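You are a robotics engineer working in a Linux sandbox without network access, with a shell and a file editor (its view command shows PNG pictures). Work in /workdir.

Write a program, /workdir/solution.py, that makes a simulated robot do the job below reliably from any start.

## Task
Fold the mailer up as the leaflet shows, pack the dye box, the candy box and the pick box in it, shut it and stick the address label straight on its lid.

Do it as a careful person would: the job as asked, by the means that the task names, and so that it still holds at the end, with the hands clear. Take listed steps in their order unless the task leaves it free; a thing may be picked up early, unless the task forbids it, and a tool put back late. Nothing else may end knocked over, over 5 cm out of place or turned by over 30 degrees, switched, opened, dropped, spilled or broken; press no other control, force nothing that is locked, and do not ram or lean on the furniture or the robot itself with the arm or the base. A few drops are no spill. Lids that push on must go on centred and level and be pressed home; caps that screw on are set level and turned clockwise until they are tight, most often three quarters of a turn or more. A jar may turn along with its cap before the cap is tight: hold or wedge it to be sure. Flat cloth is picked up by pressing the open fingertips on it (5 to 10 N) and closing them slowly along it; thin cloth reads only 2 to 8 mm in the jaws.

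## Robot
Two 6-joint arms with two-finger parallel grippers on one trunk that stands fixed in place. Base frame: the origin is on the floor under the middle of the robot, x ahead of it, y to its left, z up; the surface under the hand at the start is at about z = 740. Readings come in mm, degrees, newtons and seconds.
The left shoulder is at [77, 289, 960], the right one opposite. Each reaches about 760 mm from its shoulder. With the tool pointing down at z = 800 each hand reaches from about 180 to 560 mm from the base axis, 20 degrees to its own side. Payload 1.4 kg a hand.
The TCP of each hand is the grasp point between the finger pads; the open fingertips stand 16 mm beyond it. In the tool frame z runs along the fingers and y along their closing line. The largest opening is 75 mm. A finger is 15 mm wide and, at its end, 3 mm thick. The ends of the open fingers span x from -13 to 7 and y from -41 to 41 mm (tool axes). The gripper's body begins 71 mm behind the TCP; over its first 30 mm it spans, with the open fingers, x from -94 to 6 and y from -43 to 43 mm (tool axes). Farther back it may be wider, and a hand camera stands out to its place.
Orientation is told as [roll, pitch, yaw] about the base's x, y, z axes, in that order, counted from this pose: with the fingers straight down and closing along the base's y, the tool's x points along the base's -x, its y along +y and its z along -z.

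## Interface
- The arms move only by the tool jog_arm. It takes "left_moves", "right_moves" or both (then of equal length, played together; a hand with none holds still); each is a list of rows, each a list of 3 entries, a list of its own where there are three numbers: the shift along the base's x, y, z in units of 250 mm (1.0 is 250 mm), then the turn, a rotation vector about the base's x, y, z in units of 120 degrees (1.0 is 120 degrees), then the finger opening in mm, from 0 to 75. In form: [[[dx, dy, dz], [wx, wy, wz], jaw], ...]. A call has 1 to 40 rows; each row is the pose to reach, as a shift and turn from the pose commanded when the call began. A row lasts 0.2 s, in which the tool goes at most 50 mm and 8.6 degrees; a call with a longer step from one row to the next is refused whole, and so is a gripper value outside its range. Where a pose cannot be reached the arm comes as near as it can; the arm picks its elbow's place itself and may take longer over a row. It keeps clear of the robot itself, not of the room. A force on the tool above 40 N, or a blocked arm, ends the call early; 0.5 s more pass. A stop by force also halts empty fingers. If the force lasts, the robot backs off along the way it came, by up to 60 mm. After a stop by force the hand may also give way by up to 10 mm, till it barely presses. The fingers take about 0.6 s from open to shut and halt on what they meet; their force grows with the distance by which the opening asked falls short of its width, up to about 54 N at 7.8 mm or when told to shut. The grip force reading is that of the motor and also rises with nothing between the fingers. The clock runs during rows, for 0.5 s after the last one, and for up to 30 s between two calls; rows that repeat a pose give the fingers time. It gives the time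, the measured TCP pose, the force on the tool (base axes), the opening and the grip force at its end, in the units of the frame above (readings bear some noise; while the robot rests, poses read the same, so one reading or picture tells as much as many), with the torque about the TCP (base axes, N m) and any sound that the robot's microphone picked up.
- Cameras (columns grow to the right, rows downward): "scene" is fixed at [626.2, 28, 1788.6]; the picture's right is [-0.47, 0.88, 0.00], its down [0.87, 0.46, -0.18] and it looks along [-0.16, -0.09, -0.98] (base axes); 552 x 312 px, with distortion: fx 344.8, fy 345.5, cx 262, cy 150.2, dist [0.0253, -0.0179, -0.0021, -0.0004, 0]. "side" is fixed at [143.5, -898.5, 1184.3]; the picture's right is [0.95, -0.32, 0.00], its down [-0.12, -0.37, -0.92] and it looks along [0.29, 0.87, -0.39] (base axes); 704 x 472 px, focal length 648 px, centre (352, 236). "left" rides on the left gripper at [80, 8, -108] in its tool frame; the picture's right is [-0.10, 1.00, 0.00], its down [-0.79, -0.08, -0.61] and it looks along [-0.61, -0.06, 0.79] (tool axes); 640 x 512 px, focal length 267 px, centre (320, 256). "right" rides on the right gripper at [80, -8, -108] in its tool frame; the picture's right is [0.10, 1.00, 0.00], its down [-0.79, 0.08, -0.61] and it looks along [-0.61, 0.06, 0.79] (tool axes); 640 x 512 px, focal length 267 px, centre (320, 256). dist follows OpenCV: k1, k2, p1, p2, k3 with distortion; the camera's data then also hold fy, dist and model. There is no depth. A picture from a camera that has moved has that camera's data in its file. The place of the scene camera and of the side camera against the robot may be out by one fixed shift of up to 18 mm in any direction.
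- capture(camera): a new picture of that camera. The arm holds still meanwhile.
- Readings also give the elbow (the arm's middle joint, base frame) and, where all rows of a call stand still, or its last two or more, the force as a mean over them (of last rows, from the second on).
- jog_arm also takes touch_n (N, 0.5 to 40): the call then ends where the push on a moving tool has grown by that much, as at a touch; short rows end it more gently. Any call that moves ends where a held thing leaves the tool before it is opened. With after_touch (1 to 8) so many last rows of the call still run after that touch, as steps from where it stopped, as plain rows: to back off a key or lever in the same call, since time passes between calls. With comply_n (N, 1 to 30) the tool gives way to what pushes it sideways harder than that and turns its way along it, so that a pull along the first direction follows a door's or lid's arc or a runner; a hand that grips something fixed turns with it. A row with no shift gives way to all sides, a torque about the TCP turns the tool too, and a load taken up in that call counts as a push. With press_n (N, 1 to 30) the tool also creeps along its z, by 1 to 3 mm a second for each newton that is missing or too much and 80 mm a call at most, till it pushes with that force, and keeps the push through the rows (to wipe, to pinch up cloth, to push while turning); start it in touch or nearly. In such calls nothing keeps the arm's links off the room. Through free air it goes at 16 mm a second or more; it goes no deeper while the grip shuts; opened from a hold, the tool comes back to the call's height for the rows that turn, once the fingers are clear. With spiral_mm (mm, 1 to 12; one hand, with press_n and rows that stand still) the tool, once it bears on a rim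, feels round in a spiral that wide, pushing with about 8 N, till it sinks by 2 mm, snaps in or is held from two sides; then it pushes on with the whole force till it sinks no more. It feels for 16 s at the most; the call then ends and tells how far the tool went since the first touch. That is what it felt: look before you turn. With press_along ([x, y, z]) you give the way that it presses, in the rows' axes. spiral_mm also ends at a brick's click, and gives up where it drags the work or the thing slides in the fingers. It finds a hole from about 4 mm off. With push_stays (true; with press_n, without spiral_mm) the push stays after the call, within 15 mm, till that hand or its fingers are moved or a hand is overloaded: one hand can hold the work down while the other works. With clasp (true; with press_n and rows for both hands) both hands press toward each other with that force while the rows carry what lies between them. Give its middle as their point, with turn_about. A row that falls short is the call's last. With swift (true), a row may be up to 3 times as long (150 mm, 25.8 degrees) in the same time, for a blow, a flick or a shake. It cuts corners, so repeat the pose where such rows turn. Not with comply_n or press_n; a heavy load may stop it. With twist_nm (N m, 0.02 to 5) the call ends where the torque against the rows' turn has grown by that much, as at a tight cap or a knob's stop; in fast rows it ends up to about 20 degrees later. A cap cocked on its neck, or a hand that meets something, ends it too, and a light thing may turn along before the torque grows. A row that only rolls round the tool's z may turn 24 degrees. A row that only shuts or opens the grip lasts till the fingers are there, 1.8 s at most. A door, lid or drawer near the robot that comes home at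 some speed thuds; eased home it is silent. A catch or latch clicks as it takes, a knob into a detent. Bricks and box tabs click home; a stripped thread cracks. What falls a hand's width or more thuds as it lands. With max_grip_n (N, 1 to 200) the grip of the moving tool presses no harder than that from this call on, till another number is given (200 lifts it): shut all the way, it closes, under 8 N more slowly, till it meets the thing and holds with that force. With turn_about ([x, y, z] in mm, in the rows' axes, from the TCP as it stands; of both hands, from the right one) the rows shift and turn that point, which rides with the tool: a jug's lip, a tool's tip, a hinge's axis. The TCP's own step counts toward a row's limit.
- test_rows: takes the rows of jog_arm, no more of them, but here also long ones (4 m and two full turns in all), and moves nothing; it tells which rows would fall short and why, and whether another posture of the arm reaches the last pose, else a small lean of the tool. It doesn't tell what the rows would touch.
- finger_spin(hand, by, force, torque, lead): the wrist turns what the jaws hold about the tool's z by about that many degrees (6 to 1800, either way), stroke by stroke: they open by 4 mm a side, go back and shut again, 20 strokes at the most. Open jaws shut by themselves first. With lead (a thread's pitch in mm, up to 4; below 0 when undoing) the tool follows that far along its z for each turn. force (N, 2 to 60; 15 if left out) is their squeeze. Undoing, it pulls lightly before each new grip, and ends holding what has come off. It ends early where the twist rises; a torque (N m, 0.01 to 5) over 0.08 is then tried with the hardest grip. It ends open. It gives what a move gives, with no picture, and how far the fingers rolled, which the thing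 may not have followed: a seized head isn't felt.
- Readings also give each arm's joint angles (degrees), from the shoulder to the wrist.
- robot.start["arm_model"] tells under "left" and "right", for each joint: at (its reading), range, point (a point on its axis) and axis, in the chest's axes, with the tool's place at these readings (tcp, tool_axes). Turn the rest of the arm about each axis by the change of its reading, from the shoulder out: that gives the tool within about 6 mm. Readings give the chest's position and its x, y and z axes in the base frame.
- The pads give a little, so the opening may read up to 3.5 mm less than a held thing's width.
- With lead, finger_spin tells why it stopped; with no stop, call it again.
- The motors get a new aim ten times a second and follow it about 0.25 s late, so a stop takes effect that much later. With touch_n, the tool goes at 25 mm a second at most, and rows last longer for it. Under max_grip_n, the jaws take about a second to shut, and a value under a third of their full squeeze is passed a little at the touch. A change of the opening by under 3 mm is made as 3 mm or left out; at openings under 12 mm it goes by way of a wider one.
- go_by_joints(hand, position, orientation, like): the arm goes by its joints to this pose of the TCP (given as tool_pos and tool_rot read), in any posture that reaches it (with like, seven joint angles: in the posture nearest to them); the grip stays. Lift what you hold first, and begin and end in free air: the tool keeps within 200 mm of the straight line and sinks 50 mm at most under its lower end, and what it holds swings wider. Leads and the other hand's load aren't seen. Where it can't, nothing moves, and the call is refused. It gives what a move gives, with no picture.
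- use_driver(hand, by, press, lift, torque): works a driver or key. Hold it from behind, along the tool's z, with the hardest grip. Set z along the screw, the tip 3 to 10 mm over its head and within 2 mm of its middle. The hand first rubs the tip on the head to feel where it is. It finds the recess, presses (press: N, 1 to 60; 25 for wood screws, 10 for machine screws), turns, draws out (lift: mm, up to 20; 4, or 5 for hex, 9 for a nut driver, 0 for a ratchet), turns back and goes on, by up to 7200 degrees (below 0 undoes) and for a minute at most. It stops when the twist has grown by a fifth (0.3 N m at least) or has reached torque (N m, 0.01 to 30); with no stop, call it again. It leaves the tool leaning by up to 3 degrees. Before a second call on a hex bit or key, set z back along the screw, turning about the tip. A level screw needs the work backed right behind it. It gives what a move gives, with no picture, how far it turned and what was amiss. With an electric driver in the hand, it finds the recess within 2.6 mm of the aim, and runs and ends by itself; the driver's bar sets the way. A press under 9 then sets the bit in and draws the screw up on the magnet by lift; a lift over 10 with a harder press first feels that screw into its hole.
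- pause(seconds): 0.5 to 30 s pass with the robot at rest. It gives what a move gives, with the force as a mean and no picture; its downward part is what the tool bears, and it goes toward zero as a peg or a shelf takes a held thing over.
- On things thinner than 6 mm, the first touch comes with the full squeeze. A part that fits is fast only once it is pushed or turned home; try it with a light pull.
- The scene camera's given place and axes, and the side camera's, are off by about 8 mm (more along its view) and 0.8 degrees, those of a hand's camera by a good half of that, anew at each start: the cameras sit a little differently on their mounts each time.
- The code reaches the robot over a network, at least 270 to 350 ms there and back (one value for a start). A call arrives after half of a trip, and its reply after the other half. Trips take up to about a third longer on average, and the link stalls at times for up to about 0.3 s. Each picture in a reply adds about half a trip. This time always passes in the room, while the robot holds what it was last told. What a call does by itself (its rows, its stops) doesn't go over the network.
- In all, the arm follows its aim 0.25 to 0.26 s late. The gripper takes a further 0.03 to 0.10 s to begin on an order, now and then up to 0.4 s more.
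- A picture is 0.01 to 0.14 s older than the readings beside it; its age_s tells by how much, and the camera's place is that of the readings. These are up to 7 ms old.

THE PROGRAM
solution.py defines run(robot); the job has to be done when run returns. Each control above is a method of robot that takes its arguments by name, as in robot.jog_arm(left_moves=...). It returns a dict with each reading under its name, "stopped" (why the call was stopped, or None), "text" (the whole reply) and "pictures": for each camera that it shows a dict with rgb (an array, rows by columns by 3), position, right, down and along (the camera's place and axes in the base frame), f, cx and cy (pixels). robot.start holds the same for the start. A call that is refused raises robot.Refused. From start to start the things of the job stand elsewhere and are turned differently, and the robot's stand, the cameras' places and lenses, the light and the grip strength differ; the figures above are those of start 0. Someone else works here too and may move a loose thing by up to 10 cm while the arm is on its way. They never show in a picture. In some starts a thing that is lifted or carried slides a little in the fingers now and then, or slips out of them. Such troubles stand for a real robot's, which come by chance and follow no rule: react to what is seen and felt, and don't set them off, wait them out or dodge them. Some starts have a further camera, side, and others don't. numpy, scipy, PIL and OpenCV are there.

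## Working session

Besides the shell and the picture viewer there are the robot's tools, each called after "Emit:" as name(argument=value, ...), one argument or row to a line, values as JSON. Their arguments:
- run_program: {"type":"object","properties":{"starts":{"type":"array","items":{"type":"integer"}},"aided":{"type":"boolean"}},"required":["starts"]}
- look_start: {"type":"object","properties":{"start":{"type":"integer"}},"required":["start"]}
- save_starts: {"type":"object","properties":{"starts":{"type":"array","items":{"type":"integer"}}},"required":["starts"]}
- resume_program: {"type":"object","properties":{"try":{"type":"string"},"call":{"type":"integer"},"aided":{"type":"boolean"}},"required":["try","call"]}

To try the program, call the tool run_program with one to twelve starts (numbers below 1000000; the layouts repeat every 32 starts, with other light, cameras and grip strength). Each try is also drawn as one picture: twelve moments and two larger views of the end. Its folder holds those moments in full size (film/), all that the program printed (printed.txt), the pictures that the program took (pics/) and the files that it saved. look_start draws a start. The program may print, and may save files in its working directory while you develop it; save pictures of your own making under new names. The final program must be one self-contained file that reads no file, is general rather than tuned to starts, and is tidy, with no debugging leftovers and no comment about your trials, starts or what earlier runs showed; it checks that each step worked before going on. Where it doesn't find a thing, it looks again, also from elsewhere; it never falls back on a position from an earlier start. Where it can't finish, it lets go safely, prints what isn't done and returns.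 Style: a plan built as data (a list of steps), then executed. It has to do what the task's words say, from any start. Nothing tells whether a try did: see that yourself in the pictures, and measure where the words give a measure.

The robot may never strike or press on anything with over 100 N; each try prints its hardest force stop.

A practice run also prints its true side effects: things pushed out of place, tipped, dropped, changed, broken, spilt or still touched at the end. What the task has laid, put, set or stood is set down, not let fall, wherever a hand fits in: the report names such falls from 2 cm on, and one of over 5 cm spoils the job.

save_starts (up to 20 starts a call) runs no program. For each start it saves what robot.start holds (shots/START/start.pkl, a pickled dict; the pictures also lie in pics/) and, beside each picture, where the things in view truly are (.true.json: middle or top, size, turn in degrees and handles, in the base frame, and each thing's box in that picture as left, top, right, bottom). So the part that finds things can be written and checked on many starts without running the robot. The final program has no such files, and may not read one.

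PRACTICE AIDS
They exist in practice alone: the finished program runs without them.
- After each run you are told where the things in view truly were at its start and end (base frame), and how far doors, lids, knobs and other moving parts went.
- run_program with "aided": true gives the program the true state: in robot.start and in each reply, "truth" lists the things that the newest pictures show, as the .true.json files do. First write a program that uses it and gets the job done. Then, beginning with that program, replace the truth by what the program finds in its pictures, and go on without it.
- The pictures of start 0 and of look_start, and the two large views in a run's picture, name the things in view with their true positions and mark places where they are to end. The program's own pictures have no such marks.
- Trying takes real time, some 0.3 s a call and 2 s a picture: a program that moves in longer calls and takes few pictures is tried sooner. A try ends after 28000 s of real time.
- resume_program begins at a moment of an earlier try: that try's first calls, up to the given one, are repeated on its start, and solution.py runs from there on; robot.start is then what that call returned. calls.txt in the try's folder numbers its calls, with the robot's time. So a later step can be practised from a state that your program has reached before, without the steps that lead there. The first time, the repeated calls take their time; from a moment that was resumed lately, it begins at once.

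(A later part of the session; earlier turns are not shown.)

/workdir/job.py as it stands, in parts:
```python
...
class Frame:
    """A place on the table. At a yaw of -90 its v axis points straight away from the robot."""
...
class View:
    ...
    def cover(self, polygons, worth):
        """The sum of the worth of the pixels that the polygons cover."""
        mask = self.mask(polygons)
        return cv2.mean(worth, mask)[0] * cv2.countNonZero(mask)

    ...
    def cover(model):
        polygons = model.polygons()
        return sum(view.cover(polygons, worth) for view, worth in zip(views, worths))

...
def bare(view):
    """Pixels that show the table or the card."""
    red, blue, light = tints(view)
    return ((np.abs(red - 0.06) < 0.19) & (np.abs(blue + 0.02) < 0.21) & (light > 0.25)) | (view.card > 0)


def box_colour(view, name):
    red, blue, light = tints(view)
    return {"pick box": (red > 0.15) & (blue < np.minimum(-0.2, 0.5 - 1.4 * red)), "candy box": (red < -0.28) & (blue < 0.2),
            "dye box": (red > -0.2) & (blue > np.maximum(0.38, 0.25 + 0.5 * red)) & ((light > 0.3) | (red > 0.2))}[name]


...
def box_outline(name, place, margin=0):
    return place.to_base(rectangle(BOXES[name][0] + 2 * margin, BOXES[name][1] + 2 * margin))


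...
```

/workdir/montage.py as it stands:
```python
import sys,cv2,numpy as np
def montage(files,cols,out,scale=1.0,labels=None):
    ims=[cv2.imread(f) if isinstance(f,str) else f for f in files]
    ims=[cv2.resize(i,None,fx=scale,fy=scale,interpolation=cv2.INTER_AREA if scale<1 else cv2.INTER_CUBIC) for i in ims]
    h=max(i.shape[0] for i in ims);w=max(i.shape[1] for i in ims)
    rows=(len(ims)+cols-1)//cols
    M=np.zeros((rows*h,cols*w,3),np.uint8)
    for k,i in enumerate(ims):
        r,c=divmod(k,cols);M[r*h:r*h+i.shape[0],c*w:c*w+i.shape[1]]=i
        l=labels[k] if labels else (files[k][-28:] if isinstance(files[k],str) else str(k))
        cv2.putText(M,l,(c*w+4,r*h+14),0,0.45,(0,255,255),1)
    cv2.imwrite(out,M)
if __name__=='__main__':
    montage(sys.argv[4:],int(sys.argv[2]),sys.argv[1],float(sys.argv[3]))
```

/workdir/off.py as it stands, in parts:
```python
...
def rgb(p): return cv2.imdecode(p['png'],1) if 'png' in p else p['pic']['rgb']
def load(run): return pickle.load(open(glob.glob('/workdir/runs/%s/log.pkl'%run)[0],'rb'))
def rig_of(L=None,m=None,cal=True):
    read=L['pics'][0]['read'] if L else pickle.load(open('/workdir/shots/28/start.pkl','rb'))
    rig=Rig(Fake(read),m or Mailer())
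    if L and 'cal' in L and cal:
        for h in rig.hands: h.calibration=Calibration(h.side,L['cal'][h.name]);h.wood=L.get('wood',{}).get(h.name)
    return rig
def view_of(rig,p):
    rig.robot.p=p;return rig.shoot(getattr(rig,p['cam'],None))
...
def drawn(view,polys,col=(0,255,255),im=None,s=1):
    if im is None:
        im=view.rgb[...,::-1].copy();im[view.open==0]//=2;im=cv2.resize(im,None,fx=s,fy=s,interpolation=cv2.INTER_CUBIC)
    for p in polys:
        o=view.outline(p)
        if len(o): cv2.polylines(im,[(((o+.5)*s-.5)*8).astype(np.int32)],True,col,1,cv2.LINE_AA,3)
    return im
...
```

```bash
cd /workdir && cat src/k_shut.py src/l_label.py src/z_plan.py; cat off.py
```

```text
# ---------------------------------------------------------------- shutting the lid

LID_HINGE = vec(0, 59, 71.6)
LID_LENGTH = 114.4
AGAINST_FRONT = Spot((0, -63, 30), rx(32) @ ry(35) @ rz(90))


def wing_push(angle, lid=59.0, radius=40):
    """One finger behind the standing lid, the other against the back of a wing."""
    across = np.interp(angle, (0, 90, 150), (3.4, 2, HALF))
    u, v = vec(92.5, lid) + radius * polar(-angle) + across * polar(90 - angle)
    jaw = max(0, lid + HALF + np.interp(angle, (100, 135), (12, 0)) - v)
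    return Spot((u, v, 138), ry(68) @ rz(90), jaw, (-np.interp(angle, (0, 90, 160), (0, 5, 3)), 0, 0), -1)


def flap_hold(flap, lid, jaw=0):
    """The fingers on both faces of the tuck flap. Both angles count from upright, toward the robot."""
    return Spot(LID_HINGE + (45, 0, 0) + rx(lid) @ (0, 0, LID_LENGTH) + rx(flap) @ (0, 0, 36), rx(flap) @ ry(45) @ rz(90), jaw)


def flap_push(angle, lid, above=0):
    """One finger behind the lid, the other on top of the folded flap."""
    point = rx(angle) @ (0, HALF, 44)
    jaw = HALF + np.interp(angle, (60, 110), (8, 0)) - point[1]
    tip = LID_HINGE + (25, 0, 0) + rx(lid) @ (point + (0, 0, LID_LENGTH + above + 2.5))
    return Spot(tip, rx(lid) @ ry(25) @ rz(90), jaw, (0, 0, -np.interp(angle, (50, 100, 150), (0, 9, 7))), -1)


def tucking(lid, flap, back, radius, force=0, spare=0, above=0):
    """One finger on the lid so far from the flap's crease, the other on the flap, which they keep folded."""
    along = polar(lid + 90)
    crease = LID_HINGE[1:] + LID_LENGTH * along
    on_flap = crease + radius * polar(lid + flap + 90) + HALF * polar(lid + flap)
    span = crease - back * along + (HALF + spare) * polar(lid) - on_flap
    turn = rx(math.degrees(math.atan2(span[1], span[0]))) @ ry(12 + 13 * max(0, 1 - lid / 40)) @ rz(90)
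    return Spot((10, *(on_flap + above * along)), turn, np.hypot(*span), (0, 0, -force), -1)


def on_lid(lid, v, force, back):
    return Spot((10, v, 74 + (59 - v) * math.tan(math.radians(90 - lid))), rx(back) @ ry(12) @ rz(90), 72, (0, 0, -force), 1)


def closing_work(job):
    left, right = job.rig.hands
    each = [ON_FRONT, wing_push(-12, radius=80), wing_push(-22), wing_push(158)]
    shutting = [flap_hold(0, 0).backed(60), flap_hold(78, -20), flap_push(60, 0, 25), tucking(0, 90, 0, 44, above=20),
                tucking(67, 112, 43, 36)]
    return packing_work(job) + done_by(left, each + [AGAINST_FRONT]) + done_by(right, each + shutting) + labelling_work(job)


def lid_lean(job):
    return job.angle("lid") + job.angle("back wall") - 90


@contextmanager
def held_by_front(hand):
    """The hand holds the mailer by its front wall meanwhile."""
    take_wall(hand, ON_FRONT, 85)
    yield
    release_wall(hand)


def look_from_front(job, hand, spans=None):
    rest(hand.other)
    job.look(hand, BEFORE, {"lid": (-15, 25), **(spans or {})})


def fold_wing(job, hand):
    """Bends a wing of the lid well beyond upright, so that it stays standing."""
    crease = f"{hand.name} lid wing"
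    for _ in range(5):
        look_from_front(job, hand.other, {crease: (-15, 110)})
        angle = job.angle(crease)
        if angle > 76:
            return
        if bring_mailer(job):
            continue
        with held_by_front(hand.other):
            job.look(hand, BESIDE, {"lid": (-15, 25)})
            lid = 59 - 66.4 * math.tan(math.radians(lid_lean(job)))
            hand.travel(wing_push(angle - 12, lid, 85))
            hand.go(wing_push(angle - 22, lid), speed=80, rest=1)
            hand.go(*[wing_push(turned, lid) for turned in np.linspace(angle - 10, 90, 8)], speed=40, rest=1)
            hand.go(*[wing_push(turned, lid) for turned in np.linspace(100, 160, 7)], speed=30, rest=8)
            hand.go(*[wing_push(turned, lid) for turned in np.linspace(160, 70, 7)], wing_push(60, lid, 70), speed=50, rest=1)
            hand.nudge((0, 0, 60), speed=120)
            job.mailer.angles[crease] = 88
            rest(hand)
    raise Trouble(f"the {crease} does not stay folded")


def fold_flap(job):
    hand = job.rig.right
    look_from_front(job, hand.other)
    with held_by_front(hand.other):
        for _ in range(5):
            job.look(hand, BESIDE, {"lid": (-15, 25), "tuck flap": (-15, 110)})
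            lid, flap = lid_lean(job), job.angle("tuck flap")
            if flap > 78:
                rest(hand)
                return
            if flap < 45:
                around = flap_hold(lid + flap, lid, 44)
                hand.travel(around.backed(70))
                hand.go(around, speed=80, rest=1)
                hand.pinch(flap_hold(lid + flap, lid))
                hand.go(*[flap_hold(*angles) for angles in np.linspace((lid + flap, lid), (78, lid - 20), 8)], rest=8)
                hand.go(*[flap_hold(*angles) for angles in np.linspace((78, lid - 20), (52, 0), 4)])
                hand.grip(30)
                hand.go(flap_hold(52, 0, 30).backed(70))
                job.mailer.angles["tuck flap"] = 58
            else:
                hand.travel(flap_push(flap, lid, 50))
                hand.go(flap_push(flap, lid, 25))
                hand.go(*[flap_push(turned, lid) for turned in np.linspace(flap, 150, 10)], speed=30, rest=6)
                hand.go(*[flap_push(turned, lid) for turned in np.linspace(150, 70, 7)], flap_push(70, lid, 40), speed=60)
                job.mailer.angles["tuck flap"] = 84
        raise Trouble("the tuck flap does not stay folded")


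def tuck_in(job, hand):
    """Brings the lid down with its flap held folded, so that the flap goes in behind the front wall."""
    first, flap = lid_lean(job), min(90, job.angle("tuck flap"))

    def lowering(start, end):
        return [tucking(lid, 113, 20 + 0.35 * lid, 44 - 0.1 * lid, 5) for lid in np.linspace(start, end, 5)]

    hand.travel(tucking(first, flap, 0, 44, spare=10, above=50))
    hand.go(tucking(first, flap, 0, 44, spare=10, above=15))
    hand.go(tucking(first, flap + 10, 10, 44, 3, 8), tucking(first, 108, 17, 44, 5, 4), tucking(first, 113, 20, 44, 5), speed=30, rest=2)
    if first < 25:
        hand.other.travel(AGAINST_FRONT.backed(50))
        hand.other.go(AGAINST_FRONT, speed=60, rest=1)
        hand.go(*lowering(first, 34), speed=40, rest=1)
        job.mailer.angles["lid"] = first = 34
        hand.other.go(*[AGAINST_FRONT.shifted(*shift) for shift in ((0, -28, -10), (90, -28, -10), (160, -20, 50))], speed=120)
        rest(hand.other)
    hand.go(*lowering(first, 55), speed=40, rest=1)
    hand.go(*[tucking(lid, 112, 20 + 0.35 * lid, 44 - 0.12 * lid, 5) for lid in (61, 67)], speed=30, rest=1)
    hand.go(on_lid(68, -5, 5, 15), speed=30, rest=1)
    hand.go(on_lid(80, -10, 5, 5), on_lid(90, -12, 14, 0), speed=30, rest=3)
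    hand.nudge((0, 0, 60), speed=120)
    job.mailer.angles.update({"lid": 90, "tuck flap": 90})


def shut_lid(job):
    hand = job.rig.right
    for _ in range(4):
        look_from_front(job, hand.other, {"lid": (-15, 95)})
        rest(hand.other)
        job.look(hand, ASIDE, {"lid": (-15, 95), "tuck flap": (50, 110)})
        if job.angle("lid") > 85:
            return
        tuck_in(job, hand)
    raise Trouble("the lid does not stay shut")


# ---------------------------------------------------------------- the label

LID_TOP = 72
ON_LABEL = Spot((34, 18, LID_TOP), ry(25))
LABEL_BEND = vec(34, -16, LABEL_HEIGHT)     # where the label leaves the feeder, at the fingers
FREE_END, OVERLAP = 31.7, 13                # how far it stands out from there, and how much of that the fingers take


def under_label(lean, angle, jaw):
    """The lower finger under the label's free edge, which it has bent up by an angle; in the label's frame."""
    return Spot(LABEL_BEND + rx(-angle) @ (0, -FREE_END, 0), rx(lean) @ rz(90), jaw, finger=-1).backed(-OVERLAP)


def label_hold(lean, peeled=0):
    """The fingers shut on the label's free end, with the label peeled up sideways by an angle."""
    hold, pivot = under_label(lean, 90 - lean, 0), vec(16, 0, LABEL_HEIGHT)
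    return replace(hold, tip=pivot + ry(-peeled) @ (hold.tip - pivot), turn=ry(-peeled) @ hold.turn)


def label_on_lid(above, jaw=0, back=0):
    """The same hold, with the label over the middle of the lid."""
    return Spot((34, -12 - back, LID_TOP + above), rx(68) @ rz(90), jaw).backed(FREE_END - OVERLAP)


def labelling_work(job):
    return done_by(job.rig.right, [label_on_lid(1), label_on_lid(60, back=40)], ON_LABEL)


def look_for_label(job, hand):
    """Finds the label on its feeder anew from close by, or else from farther up."""
    last = job.label
    for distance, radius in ((200, 130), (300, 260)):
        view = job.picture_of(hand, last, LABEL_HEIGHT, distance)
        place = find_label([view], Chart.around(last, radius, 2.0))
        if place:
            job.label = place
            return look_for_label(job, hand) if place.distance(last) > 50 else None
    raise Trouble("the label is not to be found")


def take_label(job):
    """Pinches the label's free corner and peels it off the feeder."""
    hand = job.rig.right
    rest(hand.other)
    look_for_label(job, hand)

    def spots(lean):
        around = under_label(lean, -16, 42)
        return [around.shifted(v=-40, z=80), around.shifted(v=-35), around, label_hold(lean, peeled=20)]

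    lean = max(range(40, 76, 5), key=lambda lean: min(hand.leeway(spots(lean), job.label), 8) - abs(lean - 55) / 10)
    above, before, around, _ = spots(lean)
    with hand.working_in(job.label):
        hand.travel(above)
        hand.go(before, rest=1)
        hand.go(around, speed=50, rest=2)
        hand.go(*[under_label(lean, angle, 42) for angle in np.linspace(-16, 90 - lean, 8)], speed=25, rest=1)
        hand.go(*[under_label(lean, 90 - lean, jaw) for jaw in np.linspace(42, 0, 10)], rest=5, max_grip_n=200)
        hand.go(label_hold(lean, peeled=10), label_hold(lean, peeled=20).shifted(z=4), speed=10, spin=10, rest=2)
        hand.go(label_hold(lean, peeled=20).shifted(z=25), label_hold(lean).shifted(v=-20, z=90), speed=30, rest=1)
    view = job.rig.shoot(hand)
    if view.cover([job.label.to_base(rectangle(LABEL, LABEL, LABEL_HEIGHT))], (white(view) - 0.5) * view.open) > 0:
        raise Trouble("the label has stayed on the feeder")


def stick_label(job):
    """Lays the label on the lid. The left hand holds it down while the right one draws out from under it."""
    left, right = job.rig.hands
    job.look(left, BEFORE.shifted(z=60))
    rest(left)
    right.travel(label_on_lid(100), 120)
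    right.go(label_on_lid(55), speed=60, rest=3)
    right.go(label_on_lid(8), speed=20, rest=2)
    right.go(label_on_lid(1).pressing(2), speed=20, rest=4)
    with held_down(left, ON_LABEL.pressing(10)):
        right.go(label_on_lid(3, 10), rest=4)
        right.go(label_on_lid(13, 10, 25), speed=20, rest=2)
        right.go(label_on_lid(60, 10, 40))
    rest(right)


def press_label(job):
    """Sees that the label lies straight on the lid, and presses it down all over."""
    hand = job.rig.right
    job.look(hand, BEFORE.shifted(z=60))
    label = find_label_over(job.picture(hand, ON_LABEL.backed(110)), job.mailer, LID_TOP)
    if not label or abs(label.yaw - job.mailer.yaw) > 10 or label.distance(job.mailer) > 40:
        raise Trouble("the label does not lie straight on the lid")
    spots = [Spot((u, v, LID_TOP + 1), rx(10)) for v in (0, 32, -32) for u in (0, 32, -32)]
    with hand.working_in(label):
        hand.travel(spots[0].shifted(z=50))
        for spot in spots:
            hand.go(spot.shifted(z=14), speed=80)
            hand.go(spot.shifted(z=4), spot.pressing(9), speed=40, rest=3)
            hand.go(spot.shifted(z=14), speed=80)
    rest(hand)


# ---------------------------------------------------------------- the plan

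PLAN = [
    ("look round", survey, ()),
    ("lay the blank out", lay_out, ()),
    ("fold the right back ear", fold_back_ear, ("right",)),
    ("crease the right inner wall", crease_inner_wall, ("right",)),
    ("fold the left back ear", fold_back_ear, ("left",)),
    ("crease the left inner wall", crease_inner_wall, ("left",)),
    ("crease the front wall", crease_front_wall, ()),
    ("fold the front wall", fold_front_wall, ()),
    ("fold the right front ear", fold_front_ear, ("right",)),
    ("fold the left front ear", fold_front_ear, ("left",)),
    ("lift the back wall", raise_back_wall, ("left", BACK_WALL[1])),
    ("raise the back wall", raise_back_wall, ("right", BACK_WALL[2])),
    ("stand the back wall up", raise_back_wall, ("left", BACK_WALL[3])),
    ("set the back wall upright", set_back_wall_upright, ()),
    ("roll the right wall", fold_right_wall, ()),
    ("roll the left wall", fold_left_wall, ()),
    ("pack the dye box", pack_box, ("dye box",)),
    ("pack the candy box", pack_box, ("candy box",)),
    ("pack the pick box", pack_box, ("pick box",)),
    ("fold the right wing", fold_wing, ("right",)),
    ("fold the left wing", fold_wing, ("left",)),
    ("fold the tuck flap", fold_flap, ()),
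    ("shut the lid", shut_lid, ()),
    ("take the label", take_label, ()),
    ("stick the label on", stick_label, ()),
    ("press the label down", press_label, ()),
]


def let_go(job):
    """Opens the fingers a little and takes the hands up, clear of the work, but for one that keeps the back wall up."""
    for hand in job.rig.hands:
        for _ in range(0 if hand is job.keeper else 3):
            try:
                hand.nudge((0, 0, 4), speed=20, max_grip_n=200)
                hand.leave(min(75, hand.opening + 28), np.clip(180 - hand.spot().tip[2], 1, 70))
                rest(hand)
                break
            except Trouble as trouble:
                print(f"While letting go: {trouble}")


def perform(job, title, action, arguments, attempts=3):
    """Does one step of the plan, and begins it anew if it goes wrong. Tells whether it is done."""
    for _ in range(attempts):
        try:
            action(job, *[getattr(job.rig, str(argument), argument) for argument in arguments])
            return True
        except Trouble as trouble:
            print(f"Could not {title}: {trouble}")
            let_go(job)
    return False


def run(robot):
    job = Job(robot)
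    for index, step in enumerate(PLAN):
        if not perform(job, *step):
            job.keeper = None
            let_go(job)
            print("Not done:", ", ".join(title for title, _, _ in PLAN[index:]))
            return
"""offline helpers (development only)"""
import sys,pickle,glob,time
sys.path.insert(0,'/workdir')
import numpy as np,cv2,job,truths
from job import *
from montage import montage
np.set_printoptions(precision=1,suppress=True,linewidth=200)
class Fake:
    class Refused(Exception): pass
    def __init__(s,read): s.start=read
    def capture(s,camera): return {**s.p['read'],'pictures':{camera:{'rgb':rgb(s.p),**s.p['pic']}}}
def rgb(p): return cv2.imdecode(p['png'],1) if 'png' in p else p['pic']['rgb']
def load(run): return pickle.load(open(glob.glob('/workdir/runs/%s/log.pkl'%run)[0],'rb'))
def rig_of(L=None,m=None,cal=True):
    read=L['pics'][0]['read'] if L else pickle.load(open('/workdir/shots/28/start.pkl','rb'))
    rig=Rig(Fake(read),m or Mailer())
    if L and 'cal' in L and cal:
        for h in rig.hands: h.calibration=Calibration(h.side,L['cal'][h.name]);h.wood=L.get('wood',{}).get(h.name)
    return rig
def view_of(rig,p):
    rig.robot.p=p;return rig.shoot(getattr(rig,p['cam'],None))
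def true_blank(s):
    t=truths.truth(s%32)['mailer'];return Mailer(*t['centre'][:2],t['yaw'])
def drawn(view,polys,col=(0,255,255),im=None,s=1):
    if im is None:
        im=view.rgb[...,::-1].copy();im[view.open==0]//=2;im=cv2.resize(im,None,fx=s,fy=s,interpolation=cv2.INTER_CUBIC)
    for p in polys:
        o=view.outline(p)
        if len(o): cv2.polylines(im,[(((o+.5)*s-.5)*8).astype(np.int32)],True,col,1,cv2.LINE_AA,3)
    return im
def survey108(s):
    L=load('108_start%d'%s);L['cal'],b=pickle.load(open('/workdir/v/cal108.pkl','rb'))[s];b=Mailer(*b);rig=rig_of(L,b)
    return rig,b,[view_of(rig,p) for p in L['pics'] if p['cam']!='scene']
def state(run,i):
    j,i,n,T=pickle.load(open(glob.glob('/workdir/states/%s_%02d_*.pkl'%(run,i))[0],'rb'));j.rig.robot=Fake(j.rig.last);return j
def angles(p): return {t['name'][7:]:t['now'] for t in p['truth'] or [] if t['name'].startswith('mailer ') and 'now' in t}
def moves(run,a,b,hand=None):
    """print the calls a..b: fingertip in the mailer's frame, push, opening"""
    L=load(run);rig=rig_of(L);ms=L['moves']
    for k,m in enumerate(ms):
        if a<=m['n']<=b:
            looks=[l for l in L['looks'] if L['pics'][l['pic']]['n']<m['n']]
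            fr=looks[-1]['seen'] if looks else HOME;rig.last=m['read'];nxt=ms[min(k+1,len(ms)-1)];s=''
            for h in rig.hands:
                moved=k==0 or np.abs(vec(*m['read'][h.name+'_tool_pos'])-ms[k-1]['read'][h.name+'_tool_pos']).max()>.5 or abs(m['read'][h.name+'_opening']-ms[k-1]['read'][h.name+'_opening'])>.5
                if (hand is None and moved) or h.name==hand:
                    h.frame=fr;h.aim=nxt['aim'][h.name];sp=h.spot()
                    s+=' %s tip %s jaw %.1f push %s F %s'%(h.name[0],sp.tip.round(1),h.opening,h.push().round(),vec(*m['read'][h.name+'_contact_force']).round())
            print(m['n'],'%.0f'%m['read']['time'],[w for w in m['where'] if w.split(':')[0] not in('go','follow','send','call')][-1],s,m['read'].get('heard') or '',str(m['read']['stopped'] or '')[:40])
def show_looks(run,pics,out='v/a.png',cols=2,scale=.8):
    L=load(run);rig=rig_of(L);ims=[]
    for i in pics:
        p=L['pics'][i];v=view_of(rig,p);ls=[l for l in L['looks'] if l['pic']==i]
        ims.append(drawn(v,(ls[0]['seen'] if ls else p['mailer']).polygons()) if p['cam'] in('left','right') else v.rgb[...,::-1].copy())
    montage(ims,cols,out,scale,['%d n%d %s'%(i,L['pics'][i]['n'],L['pics'][i]['cam']) for i in pics])
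def looks(run):
    L=load(run)
    print(' | '.join('%d n%d %.2f '%(l['pic'],L['pics'][l['pic']]['n'],l['share'])+' '.join('%s %.0f/%.0f'%(''.join(w[0] for w in n.split()),l['seen'].angles[n],angles(L['pics'][l['pic']]).get(n,np.nan)) for n in l['spans']) for l in L['looks']))
```

```bash
cd /workdir && cat src/d_view2.py src/e_rig.py src/f_survey.py
```

```text
# ---------------------------------------------------------------- the table, the boxes and the label

BOX_HEIGHT = 16
BOXES = {"pick box": (90, 45), "candy box": (80, 50), "dye box": (85, 52)}
LABEL, LABEL_HEIGHT = 95, 75
CLUTTER = 75        # what stands on the table is taken to be this high
TRUNK = 150.0       # the robot's own foot reaches this far ahead


def wood_colour(views, blank):
    """Red, blue and light of the table round the blank, as one camera shows them."""
    chart = Chart(cell=8.0)
    shape = chart.draw(blank.polygons())
    ring = cv2.dilate(shape, np.ones((11, 11))) > cv2.dilate(shape, np.ones((5, 5)))
    pixels = [np.dstack([chart.lay(view, image) for image in (view.red, view.blue, view.light)])
              [ring & (chart.lay(view, view.open) > 0.9)] for view in views]
    return np.median(np.vstack(pixels), axis=0)


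def tints(view):
    """How much redder, bluer and lighter than the table each pixel is."""
    return view.red - view.wood[0], view.blue - view.wood[1], view.light / view.wood[2]


def bare(view):
    """Pixels that show the table or the card."""
    red, blue, light = tints(view)
    return ((np.abs(red - 0.06) < 0.19) & (np.abs(blue + 0.02) < 0.21) & (light > 0.25)) | (view.card > 0)


def box_colour(view, name):
    red, blue, light = tints(view)
    return {"pick box": (red > 0.15) & (blue < np.minimum(-0.2, 0.5 - 1.4 * red)), "candy box": (red < -0.28) & (blue < 0.2),
            "dye box": (red > -0.2) & (blue > np.maximum(0.38, 0.25 + 0.5 * red)) & ((light > 0.3) | (red > 0.2))}[name]


def find_box(views, name, chart):
    """A box that lies on the table, known by its size, its colour and the eye printed on it: its place, or None."""
    length, width = BOXES[name]
    table = chart.merge(views, bare, BOX_HEIGHT - 4)
    other = chart.merge(views, lambda view: ~bare(view), BOX_HEIGHT - 4)
    colour = chart.merge(views, lambda view: box_colour(view, name), BOX_HEIGHT - 4)
    eye = chart.merge(views, lambda view: tints(view)[1] > 0.22, BOX_HEIGHT)
    top = [rectangle(length + 2, width + 2)]
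    layers = [(other, 1, top, []), (np.minimum(2 * colour, 1), 0.6, top, []), (table, 0.8, [rectangle(length + 26, width + 26)], top),
              (np.minimum(1.5 * eye, 1), 0.5, [rectangle(20, 20) + (0.27 * length, 0, 0)], [])]
    place, _ = chart.match(layers, range(0, 360, 6))
    place, shares = chart.match(layers, place.yaw + np.arange(-4, 5, 2))
    return place if (shares > (0.55, 0.3, 0.45, 0.35)).all() else None


def white(view, least=0.65):
    """Pixels that show the label, with its print filled in."""
    _, blue, light = tints(view)
    return cv2.morphologyEx(((blue > 0.27) & (light > least)).astype(np.uint8), cv2.MORPH_CLOSE, np.ones((7, 7)))


def sheet_layers(paper):
    sheet = [rectangle(LABEL, LABEL)]
    return [(paper, 1, sheet, []), (paper, -1, [rectangle(LABEL + 24, LABEL + 24)], sheet)]


def find_label(views, chart):
    """The label on its feeder: its place (v points from its free end to the feeder), or None."""
    dark = chart.merge(views, lambda view: (tints(view)[2] < 0.55) & ~bare(view), LABEL_HEIGHT)
    layers = sheet_layers(chart.merge(views, white, LABEL_HEIGHT))
    layers.append((dark, 0.6, [rectangle(120, 118, shift=35)], [rectangle(LABEL, LABEL)]))
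    place, _ = chart.match(layers, range(-138, -41, 6))
    place, (inside, outside, feeder) = chart.match(layers, place.yaw + np.arange(-4, 4.1, 0.5))
    return place if inside - outside > 0.45 and feeder > 0.1 else None


def find_label_over(view, mailer, height):
    """The label at some height over the mailer: its place, or None."""
    chart = Chart.around(mailer, 130, 1.5)
    paper = chart.merge([view], lambda view: white(view, 0.3), height)
    place, (inside, outside) = chart.match(sheet_layers(paper), mailer.yaw + np.arange(-42, 43, 1.5))
    return place if inside - outside > 0.45 else None


def signed_distance(mask, cell):
    return ((ndimage.distance_transform_edt(mask) - ndimage.distance_transform_edt(mask == 0)) * cell).astype(np.float32)


def box_outline(name, place, margin=0):
    return place.to_base(rectangle(BOXES[name][0] + 2 * margin, BOXES[name][1] + 2 * margin))


class Table:
    """Where the table top is and what stands on it, apart from the mailer and the boxes."""

    def __init__(self, views, blank, boxes, label):
        self.chart = chart = Chart()
        free = (chart.merge(views, bare) > 0.4) | (cv2.dilate(chart.draw(blank.polygons()), np.ones((3, 3))) > 0)
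        pieces, _ = ndimage.label(ndimage.binary_opening(free, np.ones((3, 3))))
        free = pieces == np.bincount(pieces.ravel())[1:].argmax() + 1
        self.front = max(TRUNK, np.median([row[cells].min() for row, cells in zip(chart.x, free) if cells.sum() > 50]))
        top = np.zeros(free.shape, np.uint8)
        cv2.fillConvexPoly(top, cv2.convexHull(cv2.findNonZero((free & (chart.x >= self.front)).astype(np.uint8))), 1)
        loose = chart.draw([box_outline(name, place, 15) for name, place in boxes.items()])
        inner = ndimage.binary_erosion(top, iterations=3) & (loose == 0)
        blue = ndimage.median_filter(np.where(loose, 0.1, chart.merge(views, lambda view: np.clip(tints(view)[1], -0.05, 0.5))), 3)
        pale = (ndimage.white_tophat(blue, 30) > 0.11) & (cv2.dilate(chart.draw(blank.polygons()), np.ones((7, 7))) == 0)
        covered = ndimage.binary_opening(inner & (~free | pale & (blue > 0.1)), np.ones((2, 2)))
        feeder = chart.draw([label.to_base(rectangle(LABEL, LABEL)), label.to_base(rectangle(120, 118, shift=35))])
        self.taken = ndimage.binary_opening(ndimage.binary_closing(covered, np.ones((12, 12))), np.ones((7, 7))) | (feeder > 0)
        self.to_things, self.to_edge = signed_distance(~self.taken, chart.cell), signed_distance(top, chart.cell)

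    def clutter(self):
        """Points on top of what stands on the table."""
        points = np.dstack([self.chart.x, self.chart.y, np.full_like(self.chart.x, TABLE + CLUTTER)])
        return points[::7, ::7][self.taken[::7, ::7]]

    def clear_of(self, polygons):
        """A function that tells how far points are from these polygons."""
        distances = signed_distance(self.chart.draw(polygons) == 0, self.chart.cell)
        return lambda points: sample(distances, self.chart.index(points), 500.0) if polygons else np.full(len(points), 500.0)

    def room(self, points):
        """How far these points are from the nearest thing that stands on the table."""
        return sample(self.to_things, self.chart.index(points), 500.0)

    def inset(self, points):
        """How far within the table's edge these points are."""
        return sample(self.to_edge, self.chart.index(points), -100.0)


# ---------------------------------------------------------------- the robot and its cameras

REST = Spot((340, 0, 200))                  # in HOME
HOME = Frame(330, 0)
CAMERA = vec(0, -80, 124)                   # from the fingertips of an unturned hand
SIGHT = vec(0, 0.24, -0.97)                 # through the middle of what the gripper leaves open


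def arm_solids(hand):
    """The hand and its arm as convex sets of points."""
    position, axes, joints = hand.true_pose()
    ball = np.vstack([np.eye(3), -np.eye(3), corners((-1, 1), (-1, 1), (-1, 1)) / math.sqrt(3)])
    links = [np.vstack([joints[i] + ball * radius, joints[i + 1] + ball * radius]) for i, radius in ((1, 65), (2, 55), (3, 50))]
    return [part @ axes.T + position for part in gripper_parts(hand.opening)], links


def find_fingertips(views):
    """The pixels of the two open fingertips: the dark wedges that stay the same in all of a hand's pictures."""
    brightest = np.max([view.rgb[190:270, 200:440, 0] for view in views], axis=0).astype(np.float32)
    fine = cv2.resize(brightest, None, fx=4, fy=4, interpolation=cv2.INTER_CUBIC)
    dark = fine < (np.percentile(fine, 3) + np.median(fine[:40])) / 2
    tips = []
    for first in (0, 480):
        blobs, _ = ndimage.label(dark[:, first:first + 480])
        rows, columns = np.nonzero(blobs == np.bincount(blobs[-1], minlength=2)[1:].argmax() + 1)
        if len(rows) < 2000 or rows.min() == 0:
            return None
        tips.append((first + columns[rows < rows.min() + 6].mean(), rows.min()))
    return (vec(*tips) - 1.5) / 4 + (200, 190)


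def looking_at(target, turn, distance):
    """The spot from which the hand's camera has the target in plain view."""
    return Spot(vec(*target) - turn @ (SIGHT * distance + CAMERA), turn)


class Rig:
    """The robot: its two hands, its latest readings and its cameras."""

    def __init__(self, robot, mailer):
        self.robot, self.last, self.mailer, self.clutter = robot, robot.start, mailer, np.zeros((0, 3))
        self.left, self.right = self.hands = Hand(self, "left", mailer), Hand(self, "right", mailer)

    def obstacles(self, hand):
        """Points on what a hand may run into: the mailer, the other hand, what stands on the table and the robot's foot."""
        gripper, links = arm_solids(hand.other)
        return np.vstack([self.mailer.surface(), *gripper, dense(gripper[-3:], 40), links[-1], self.clutter, FOOT])

    def call(self, control, **arguments):
        try:
            reply = getattr(self.robot, control)(**arguments)
        except self.robot.Refused as refusal:
            raise Trouble(f"{control} was refused: {refusal}") from refusal
        self.last = reply if "left_tool_pos" in reply else self.last
        return reply

    def shoot(self, hand=None):
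        """A picture from a hand's camera or the scene camera, with the robot itself left out."""
        name = hand.name if hand else "scene"
        view = View(self.call("capture", camera=name)["pictures"][name])
        if hand:
            view.side, view.wood, view.angles, view.given = hand.side, hand.wood, hand.angles(), copy.copy(view)
            view.position, view.axes = hand.calibration.camera_pose(view)
        for each in self.hands:
            gripper, links = arm_solids(each)
            if each is hand:
                view.hide(gripper[:-1], 14)
            else:
                view.hide(gripper + links, 10)
        return view

    def calibrate(self, views, blank):
        """Finds how the arms truly stand, and the blank's place, from the hands' pictures of the flat blank."""
        shots = {1: [], -1: []}
        for view in views:
            fitted, information, count = align(view, blank)
            if count > 90:
                covariance = 1.6 * np.linalg.inv(information + 1e-4 * np.eye(6)) + np.diag([0.6] * 3 + [0.08] * 3) ** 2
                shots[view.side].append((view, fitted, np.linalg.cholesky(np.linalg.inv(covariance)).T))
        if min(map(len, shots.values())) < 4:
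            raise Trouble("the hands' cameras do not see enough of the blank")
        tips = {side: find_fingertips([view for view in views if view.side == side]) for side in shots}

        def misfit(values):
            errors, turn = [], rz(values[38])
            for side, own in zip(shots, values[:36].reshape(2, 18)):
                arm = Calibration(side, Calibration.USUAL + own * Calibration.SPREAD)
                if tips[side] is not None:
                    errors.append((arm.fingertip_pixels(shots[side][0][0]) - tips[side]).ravel() / 0.6)
                for view, fitted, weight in shots[side]:
                    position, axes = arm.camera_pose(view)
                    position = blank.origin + turn.T @ (position - blank.origin - vec(*values[36:38], 0))
                    errors.append(weight @ np.r_[position - fitted.position, rotation_vector(turn.T @ axes @ fitted.axes.T)])
            return np.concatenate(errors)

        values, prior = np.zeros(39), np.diag([1.0] * 36 + [0.0] * 3)
        for scale in (100, 6, 2, 2):
            errors = misfit(values)
            slopes = np.array([(misfit(values + step) - errors) / 0.01 for step in np.eye(39) * 0.01]).T
            weighted = slopes.T / np.sqrt(1 + (errors / scale) ** 2)
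            values -= np.linalg.solve(weighted @ slopes + prior, weighted @ errors + prior @ values)
        for hand, own in zip(self.hands, values[:36].reshape(2, 18)):
            hand.calibration = Calibration(hand.side, Calibration.USUAL + own * Calibration.SPREAD)
            for view in views:
                if view.side == hand.side:
                    view.position, view.axes = hand.calibration.camera_pose(view)
        blank.put(Frame(blank.x + values[36], blank.y + values[37], blank.yaw + values[38]))


# ---------------------------------------------------------------- the job's state, and looking

TOUR = ((-30, 10, 15, 310), (0, 0, 30, 290), (0, 0, 0, 240), (0, 30, 0, 290), (45, 15, 5, 350), (60, 0, 25, 300),
        (90, 0, 0, 240), (90, 45, 0, 290), (125, 22, 12, 320))      # yaw, lean out, lean back, distance
OVERVIEWS = (((300, 240, 0), 28), ((330, -20, 0), 0))               # target in HOME, lean back
ABOVE = Spot((60, 30, 150), rx(8))
OVER_FRONT = Spot((140, 5, 170), ry(20) @ rz(90))
BEFORE = Spot((60, -110, 170), rx(30))
BESIDE = Spot((175, 10, 255), ry(52) @ rz(90))
ASIDE = Spot((205, 10, 245), ry(42) @ rz(90))
INTO = Spot((10, -58, 150), ry(10) @ rz(90))


def facing(hand, place):
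    """A frame at a place whose v axis points away from the hand's shoulder."""
    return Frame(place.x, place.y, math.degrees(math.atan2(place.y - 300 * hand.side, place.x - 60)) - 90)


class Job:
    """The robot and all that it knows of the table."""

    def __init__(self, robot):
        self.mailer = Mailer()
        self.rig = Rig(robot, self.mailer)
        self.boxes, self.packed, self.label, self.table = {}, [], None, None
        self.folded = None      # the folded mailer, at the place where it is to be packed
        self.keeper = None      # the hand that keeps the back wall up

    def picture(self, hand, spot, frame=None):
        """A picture from a spot, or from a safer one near it."""
        obstacles = self.rig.obstacles(hand)
        with hand.working_in(frame or self.mailer):
            shift = min(corners((0, 30, 60), (0, -30, 30, 60), (0, -20, 30)),
                        key=lambda shift: hand.risk(hand.pose(spot.shifted(*shift)), spot.jaw, obstacles) + np.abs(shift).sum() / 2)
            with suppress(OutOfReach):
                hand.travel(spot.shifted(*shift), rest=2)
        return self.rig.shoot(hand)

    def picture_of(self, hand, place, height, distance):
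        """A picture of something on the table, from as steeply above as the hand gets."""
        frame = Frame(place.x, place.y, np.clip(facing(hand, place).yaw, -130, -50))
        obstacles = self.rig.obstacles(hand)

        def cost(spot, farther):
            return hand.risk(hand.pose(spot, frame), 75, obstacles) / 100 - min(hand.leeway([spot], frame), 12) - spot.turn[2, 2] + farther / 40

        spot, _ = min(((looking_at((0, 0, height), rx(back), distance + farther).opened(75), farther)
                       for back in (-10, 0, 12, 24, 36, 48) for farther in (0, 80)), key=lambda choice: cost(*choice))
        return self.picture(hand, spot, frame)

    def look(self, hand, spot, spans=None, frame=None):
        """Finds the mailer's place anew, and the angles of the creases in spans (least and most for each)."""
        views = []
        for shift, back, least in (((0, 0, 0), 0, 0.6), ((20, -50, 45), 10, 0.45), ((50, 10, 90), 0, 0.33)):
            views.append(self.picture(hand, replace(spot.shifted(*shift), turn=rx(back) @ spot.turn), frame))
            if self.recognise(views, spans, least) or len(views) > 1 and self.recognise(views[-1:], spans, 0.65):
                return
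        raise Trouble("the mailer is not to be found")

    def recognise(self, views, spans, least):
        """Takes the mailer as the pictures show it, if they show at least this share of its outline. Tells whether they do."""
        seen, share = locate(views, self.mailer, spans or {})
        if share < 0.4:
            seen, share = max((seen, share), locate(views, self.mailer, spans or {}, far=True), key=lambda result: result[1])
        if share > least:
            self.mailer.put(seen)
            self.mailer.angles = seen.angles
        return share > least

    def angle(self, crease):
        return self.mailer.angles[crease]


def rest(hand, jaw=None):
    """Takes the hand up and out to its own side."""
    with hand.working_in(HOME), suppress(OutOfReach):
        spot = REST.opened(hand.jaw if jaw is None else jaw)
        if np.linalg.norm(hand.spot().tip - spot.tip) > 15 or spot.jaw != hand.jaw:
            hand.travel(spot)


def survey(job):
    """Finds the blank, calibrates the arms on it from all round, and finds the other things."""
    rig, views = job.rig, []
    for hand in rig.hands:
        rest(hand, 75)
        views += [job.picture(hand, looking_at(target, rx(back), 370).opened(75), HOME) for target, back in OVERVIEWS]
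        rest(hand)
    middle = find_blank(views + [rig.shoot()])[0].to_base((0, 50, 0))
    centre = Frame(np.clip(middle[0], 370, 470), np.clip(middle[1], -120, 60))
    for hand in rig.hands:
        spots = [looking_at((50, 0, 0), rx(back) @ ry(out) @ rz(yaw), distance).opened(75) for yaw, out, back, distance in TOUR]
        views += [job.picture(hand, spot, centre) for spot in spots if hand.leeway([spot], centre) > 1]
        rest(hand)
    blank, score = find_blank(views)
    if score < 0.5:
        raise Trouble("the blank is not to be found")
    rig.calibrate(views, blank)
    job.mailer.put(blank)
    for hand in rig.hands:
        own = [view for view in views if view.side == hand.side]
        hand.wood = wood_colour(own, blank)
        for view in own:
            view.wood = hand.wood
    chart = Chart((TRUNK - 20, 850), (blank.y - 480, blank.y + 480))
    for place in (Frame(550, 0), Frame(300, 0), None):
        job.boxes, job.label = {name: find_box(views, name, chart) for name in BOXES}, find_label(views, chart)
        if job.label and all(job.boxes.values()):
            break
        if not place:
            raise Trouble("the boxes and the label are not all to be found")
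        for hand in rig.hands:
            views += [job.picture_of(hand, Frame(place.x, blank.y + y * hand.side), 0, 300) for y in (200, 350)]
            rest(hand)
    job.table = Table(views, blank, job.boxes, job.label)
    rig.clutter = job.table.clutter()
```

```bash
cd /workdir && cat runs/136_start65/printed.txt; cat > t1.py <<'E'
from off import *
ims=[];labs=[]
for s in (65,71,85):
    L=load('136_start%d'%s);rig=rig_of(L)
    ps=L['pics']
    print(s,len(ps),[(i,p['n'],p['cam']) for i,p in enumerate(ps)][-12:])
    print([ (m['n'],m['where'][-4:]) for m in L['moves'][-14:]])
    k=[i for i,p in enumerate(ps) if p['cam'] in('left','right')][-2:]
    for i in k:
        v=view_of(rig,ps[i]);t=[t for t in ps[i]['truth'] if t['name']=='dye box']
        im=v.rgb[...,::-1].copy()
        im2=im.copy();im2[bare(v)]//=3;im2[v.open==0]=(80,0,0)
        if t:
            t=t[0];pl=Frame(*t['centre'][:2],t['yaw']);o=[box_outline('dye box',pl)+(0,0,16)]
            print(s,i,t['centre'],t['yaw'],v.cover(o,(0.3-bare(v))*v.open),v.cover(o,v.open*1.0),v.cover(o,box_colour(v,'dye box')*v.open))
            drawn(v,o,im=im2)
        ims+=[im,im2];labs+=['%d %d'%(s,i),'']
montage(ims,4,'v/a.png',.6,labs)
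E
python3 t1.py
```

```text
0 survey n45 t76 M 511,-17,122 d-10,-0,-0 
Could not lay the blank out: the dye box cannot be set aside
   n 80 ['lay_out:1642', 'park_boxes:2115', 'park_box:2089']
Could not lay the blank out: the dye box cannot be set aside
   n 125 ['lay_out:1642', 'park_boxes:2115', 'park_box:2089']
FAILED 1 n 135 RuntimeError('step') []
end M 511,-17,122 d-10,-0,-0  real 324
65 58 [(46, 109, 'left'), (47, 111, 'left'), (48, 113, 'left'), (49, 115, 'left'), (50, 117, 'left'), (51, 119, 'left'), (52, 121, 'left'), (53, 123, 'left'), (54, 125, 'left'), (55, 126, 'scene'), (56, 136, 'scene'), (57, 137, 'side')]
[(116, ['take_box:1948', 'travel:411', 'follow:430', 'send:439']), (118, ['picture:1176', 'travel:411', 'follow:430', 'send:439']), (120, ['take_box:1948', 'travel:411', 'follow:430', 'send:439']), (122, ['picture:1176', 'travel:411', 'follow:430', 'send:439']), (124, ['take_box:1948', 'travel:411', 'follow:430', 'send:439']), (127, ['let_go:2480', 'nudge:420', 'follow:430', 'send:439']), (128, ['leave:490', 'grip:417', 'follow:430', 'send:439']), (129, ['leave:494', 'nudge:420', 'follow:430', 'send:439']), (130, ['perform:2496', 'let_go:2481', 'leave:495', 'anchor:502']), (131, ['rest:1219', 'travel:411', 'follow:430', 'send:439']), (132, ['let_go:2480', 'nudge:420', 'follow:430', 'send:439']), (133, ['leave:490', 'grip:417', 'follow:430', 'send:439']), (134, ['leave:494', 'nudge:420', 'follow:430', 'send:439']), (135, ['perform:2496', 'let_go:2481', 'leave:495', 'anchor:502'])]
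65 53 [288.0, 94.0, 748.0] 103.0 423.3999999997186 8438.0 5472.0
65 54 [288.0, 94.0, 748.0] 103.0 -1959.700000000365 8931.0 5295.0
71 57 [(45, 105, 'left'), (46, 107, 'left'), (47, 109, 'left'), (48, 111, 'left'), (49, 113, 'left'), (50, 115, 'left'), (51, 117, 'left'), (52, 119, 'left'), (53, 121, 'left'), (54, 122, 'scene'), (55, 132, 'scene'), (56, 133, 'side')]
[(112, ['take_box:1948', 'travel:411', 'follow:430', 'send:439']), (114, ['picture:1176', 'travel:411', 'follow:430', 'send:439']), (116, ['take_box:1948', 'travel:411', 'follow:430', 'send:439']), (118, ['picture:1176', 'travel:411', 'follow:430', 'send:439']), (120, ['take_box:1948', 'travel:411', 'follow:430', 'send:439']), (123, ['let_go:2480', 'nudge:420', 'follow:430', 'send:439']), (124, ['leave:490', 'grip:417', 'follow:430', 'send:439']), (125, ['leave:494', 'nudge:420', 'follow:430', 'send:439']), (126, ['perform:2496', 'let_go:2481', 'leave:495', 'anchor:502']), (127, ['rest:1219', 'travel:411', 'follow:430', 'send:439']), (128, ['let_go:2480', 'nudge:420', 'follow:430', 'send:439']), (129, ['leave:490', 'grip:417', 'follow:430', 'send:439']), (130, ['leave:494', 'nudge:420', 'follow:430', 'send:439']), (131, ['perform:2496', 'let_go:2481', 'leave:495', 'anchor:502'])]
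71 52 [461.0, 221.0, 748.0] 178.0 311.9999999997118 9250.0 5677.0
71 53 [461.0, 221.0, 748.0] 178.0 -1863.0000000002638 9900.0 5614.0
85 56 [(44, 103, 'left'), (45, 105, 'left'), (46, 107, 'left'), (47, 109, 'left'), (48, 111, 'left'), (49, 113, 'left'), (50, 115, 'left'), (51, 117, 'left'), (52, 119, 'left'), (53, 120, 'scene'), (54, 130, 'scene'), (55, 131, 'side')]
[(110, ['take_box:1948', 'travel:411', 'follow:430', 'send:439']), (112, ['picture:1176', 'travel:411', 'follow:430', 'send:439']), (114, ['take_box:1948', 'travel:411', 'follow:430', 'send:439']), (116, ['picture:1176', 'travel:411', 'follow:430', 'send:439']), (118, ['take_box:1948', 'travel:411', 'follow:430', 'send:439']), (121, ['let_go:2480', 'nudge:420', 'follow:430', 'send:439']), (122, ['leave:490', 'grip:417', 'follow:430', 'send:439']), (123, ['leave:494', 'nudge:420', 'follow:430', 'send:439']), (124, ['perform:2496', 'let_go:2481', 'leave:495', 'anchor:502']), (125, ['rest:1219', 'travel:411', 'follow:430', 'send:439']), (126, ['let_go:2480', 'nudge:420', 'follow:430', 'send:439']), (127, ['leave:490', 'grip:417', 'follow:430', 'send:439']), (128, ['leave:494', 'nudge:420', 'follow:430', 'send:439']), (129, ['perform:2496', 'let_go:2481', 'leave:495', 'anchor:502'])]
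85 51 [407.0, 215.0, 748.0] -179.0 2046.900000000101 8963.0 6137.0
85 52 [407.0, 215.0, 748.0] -179.0 -1176.3000000003487 8759.0 6121.0
```

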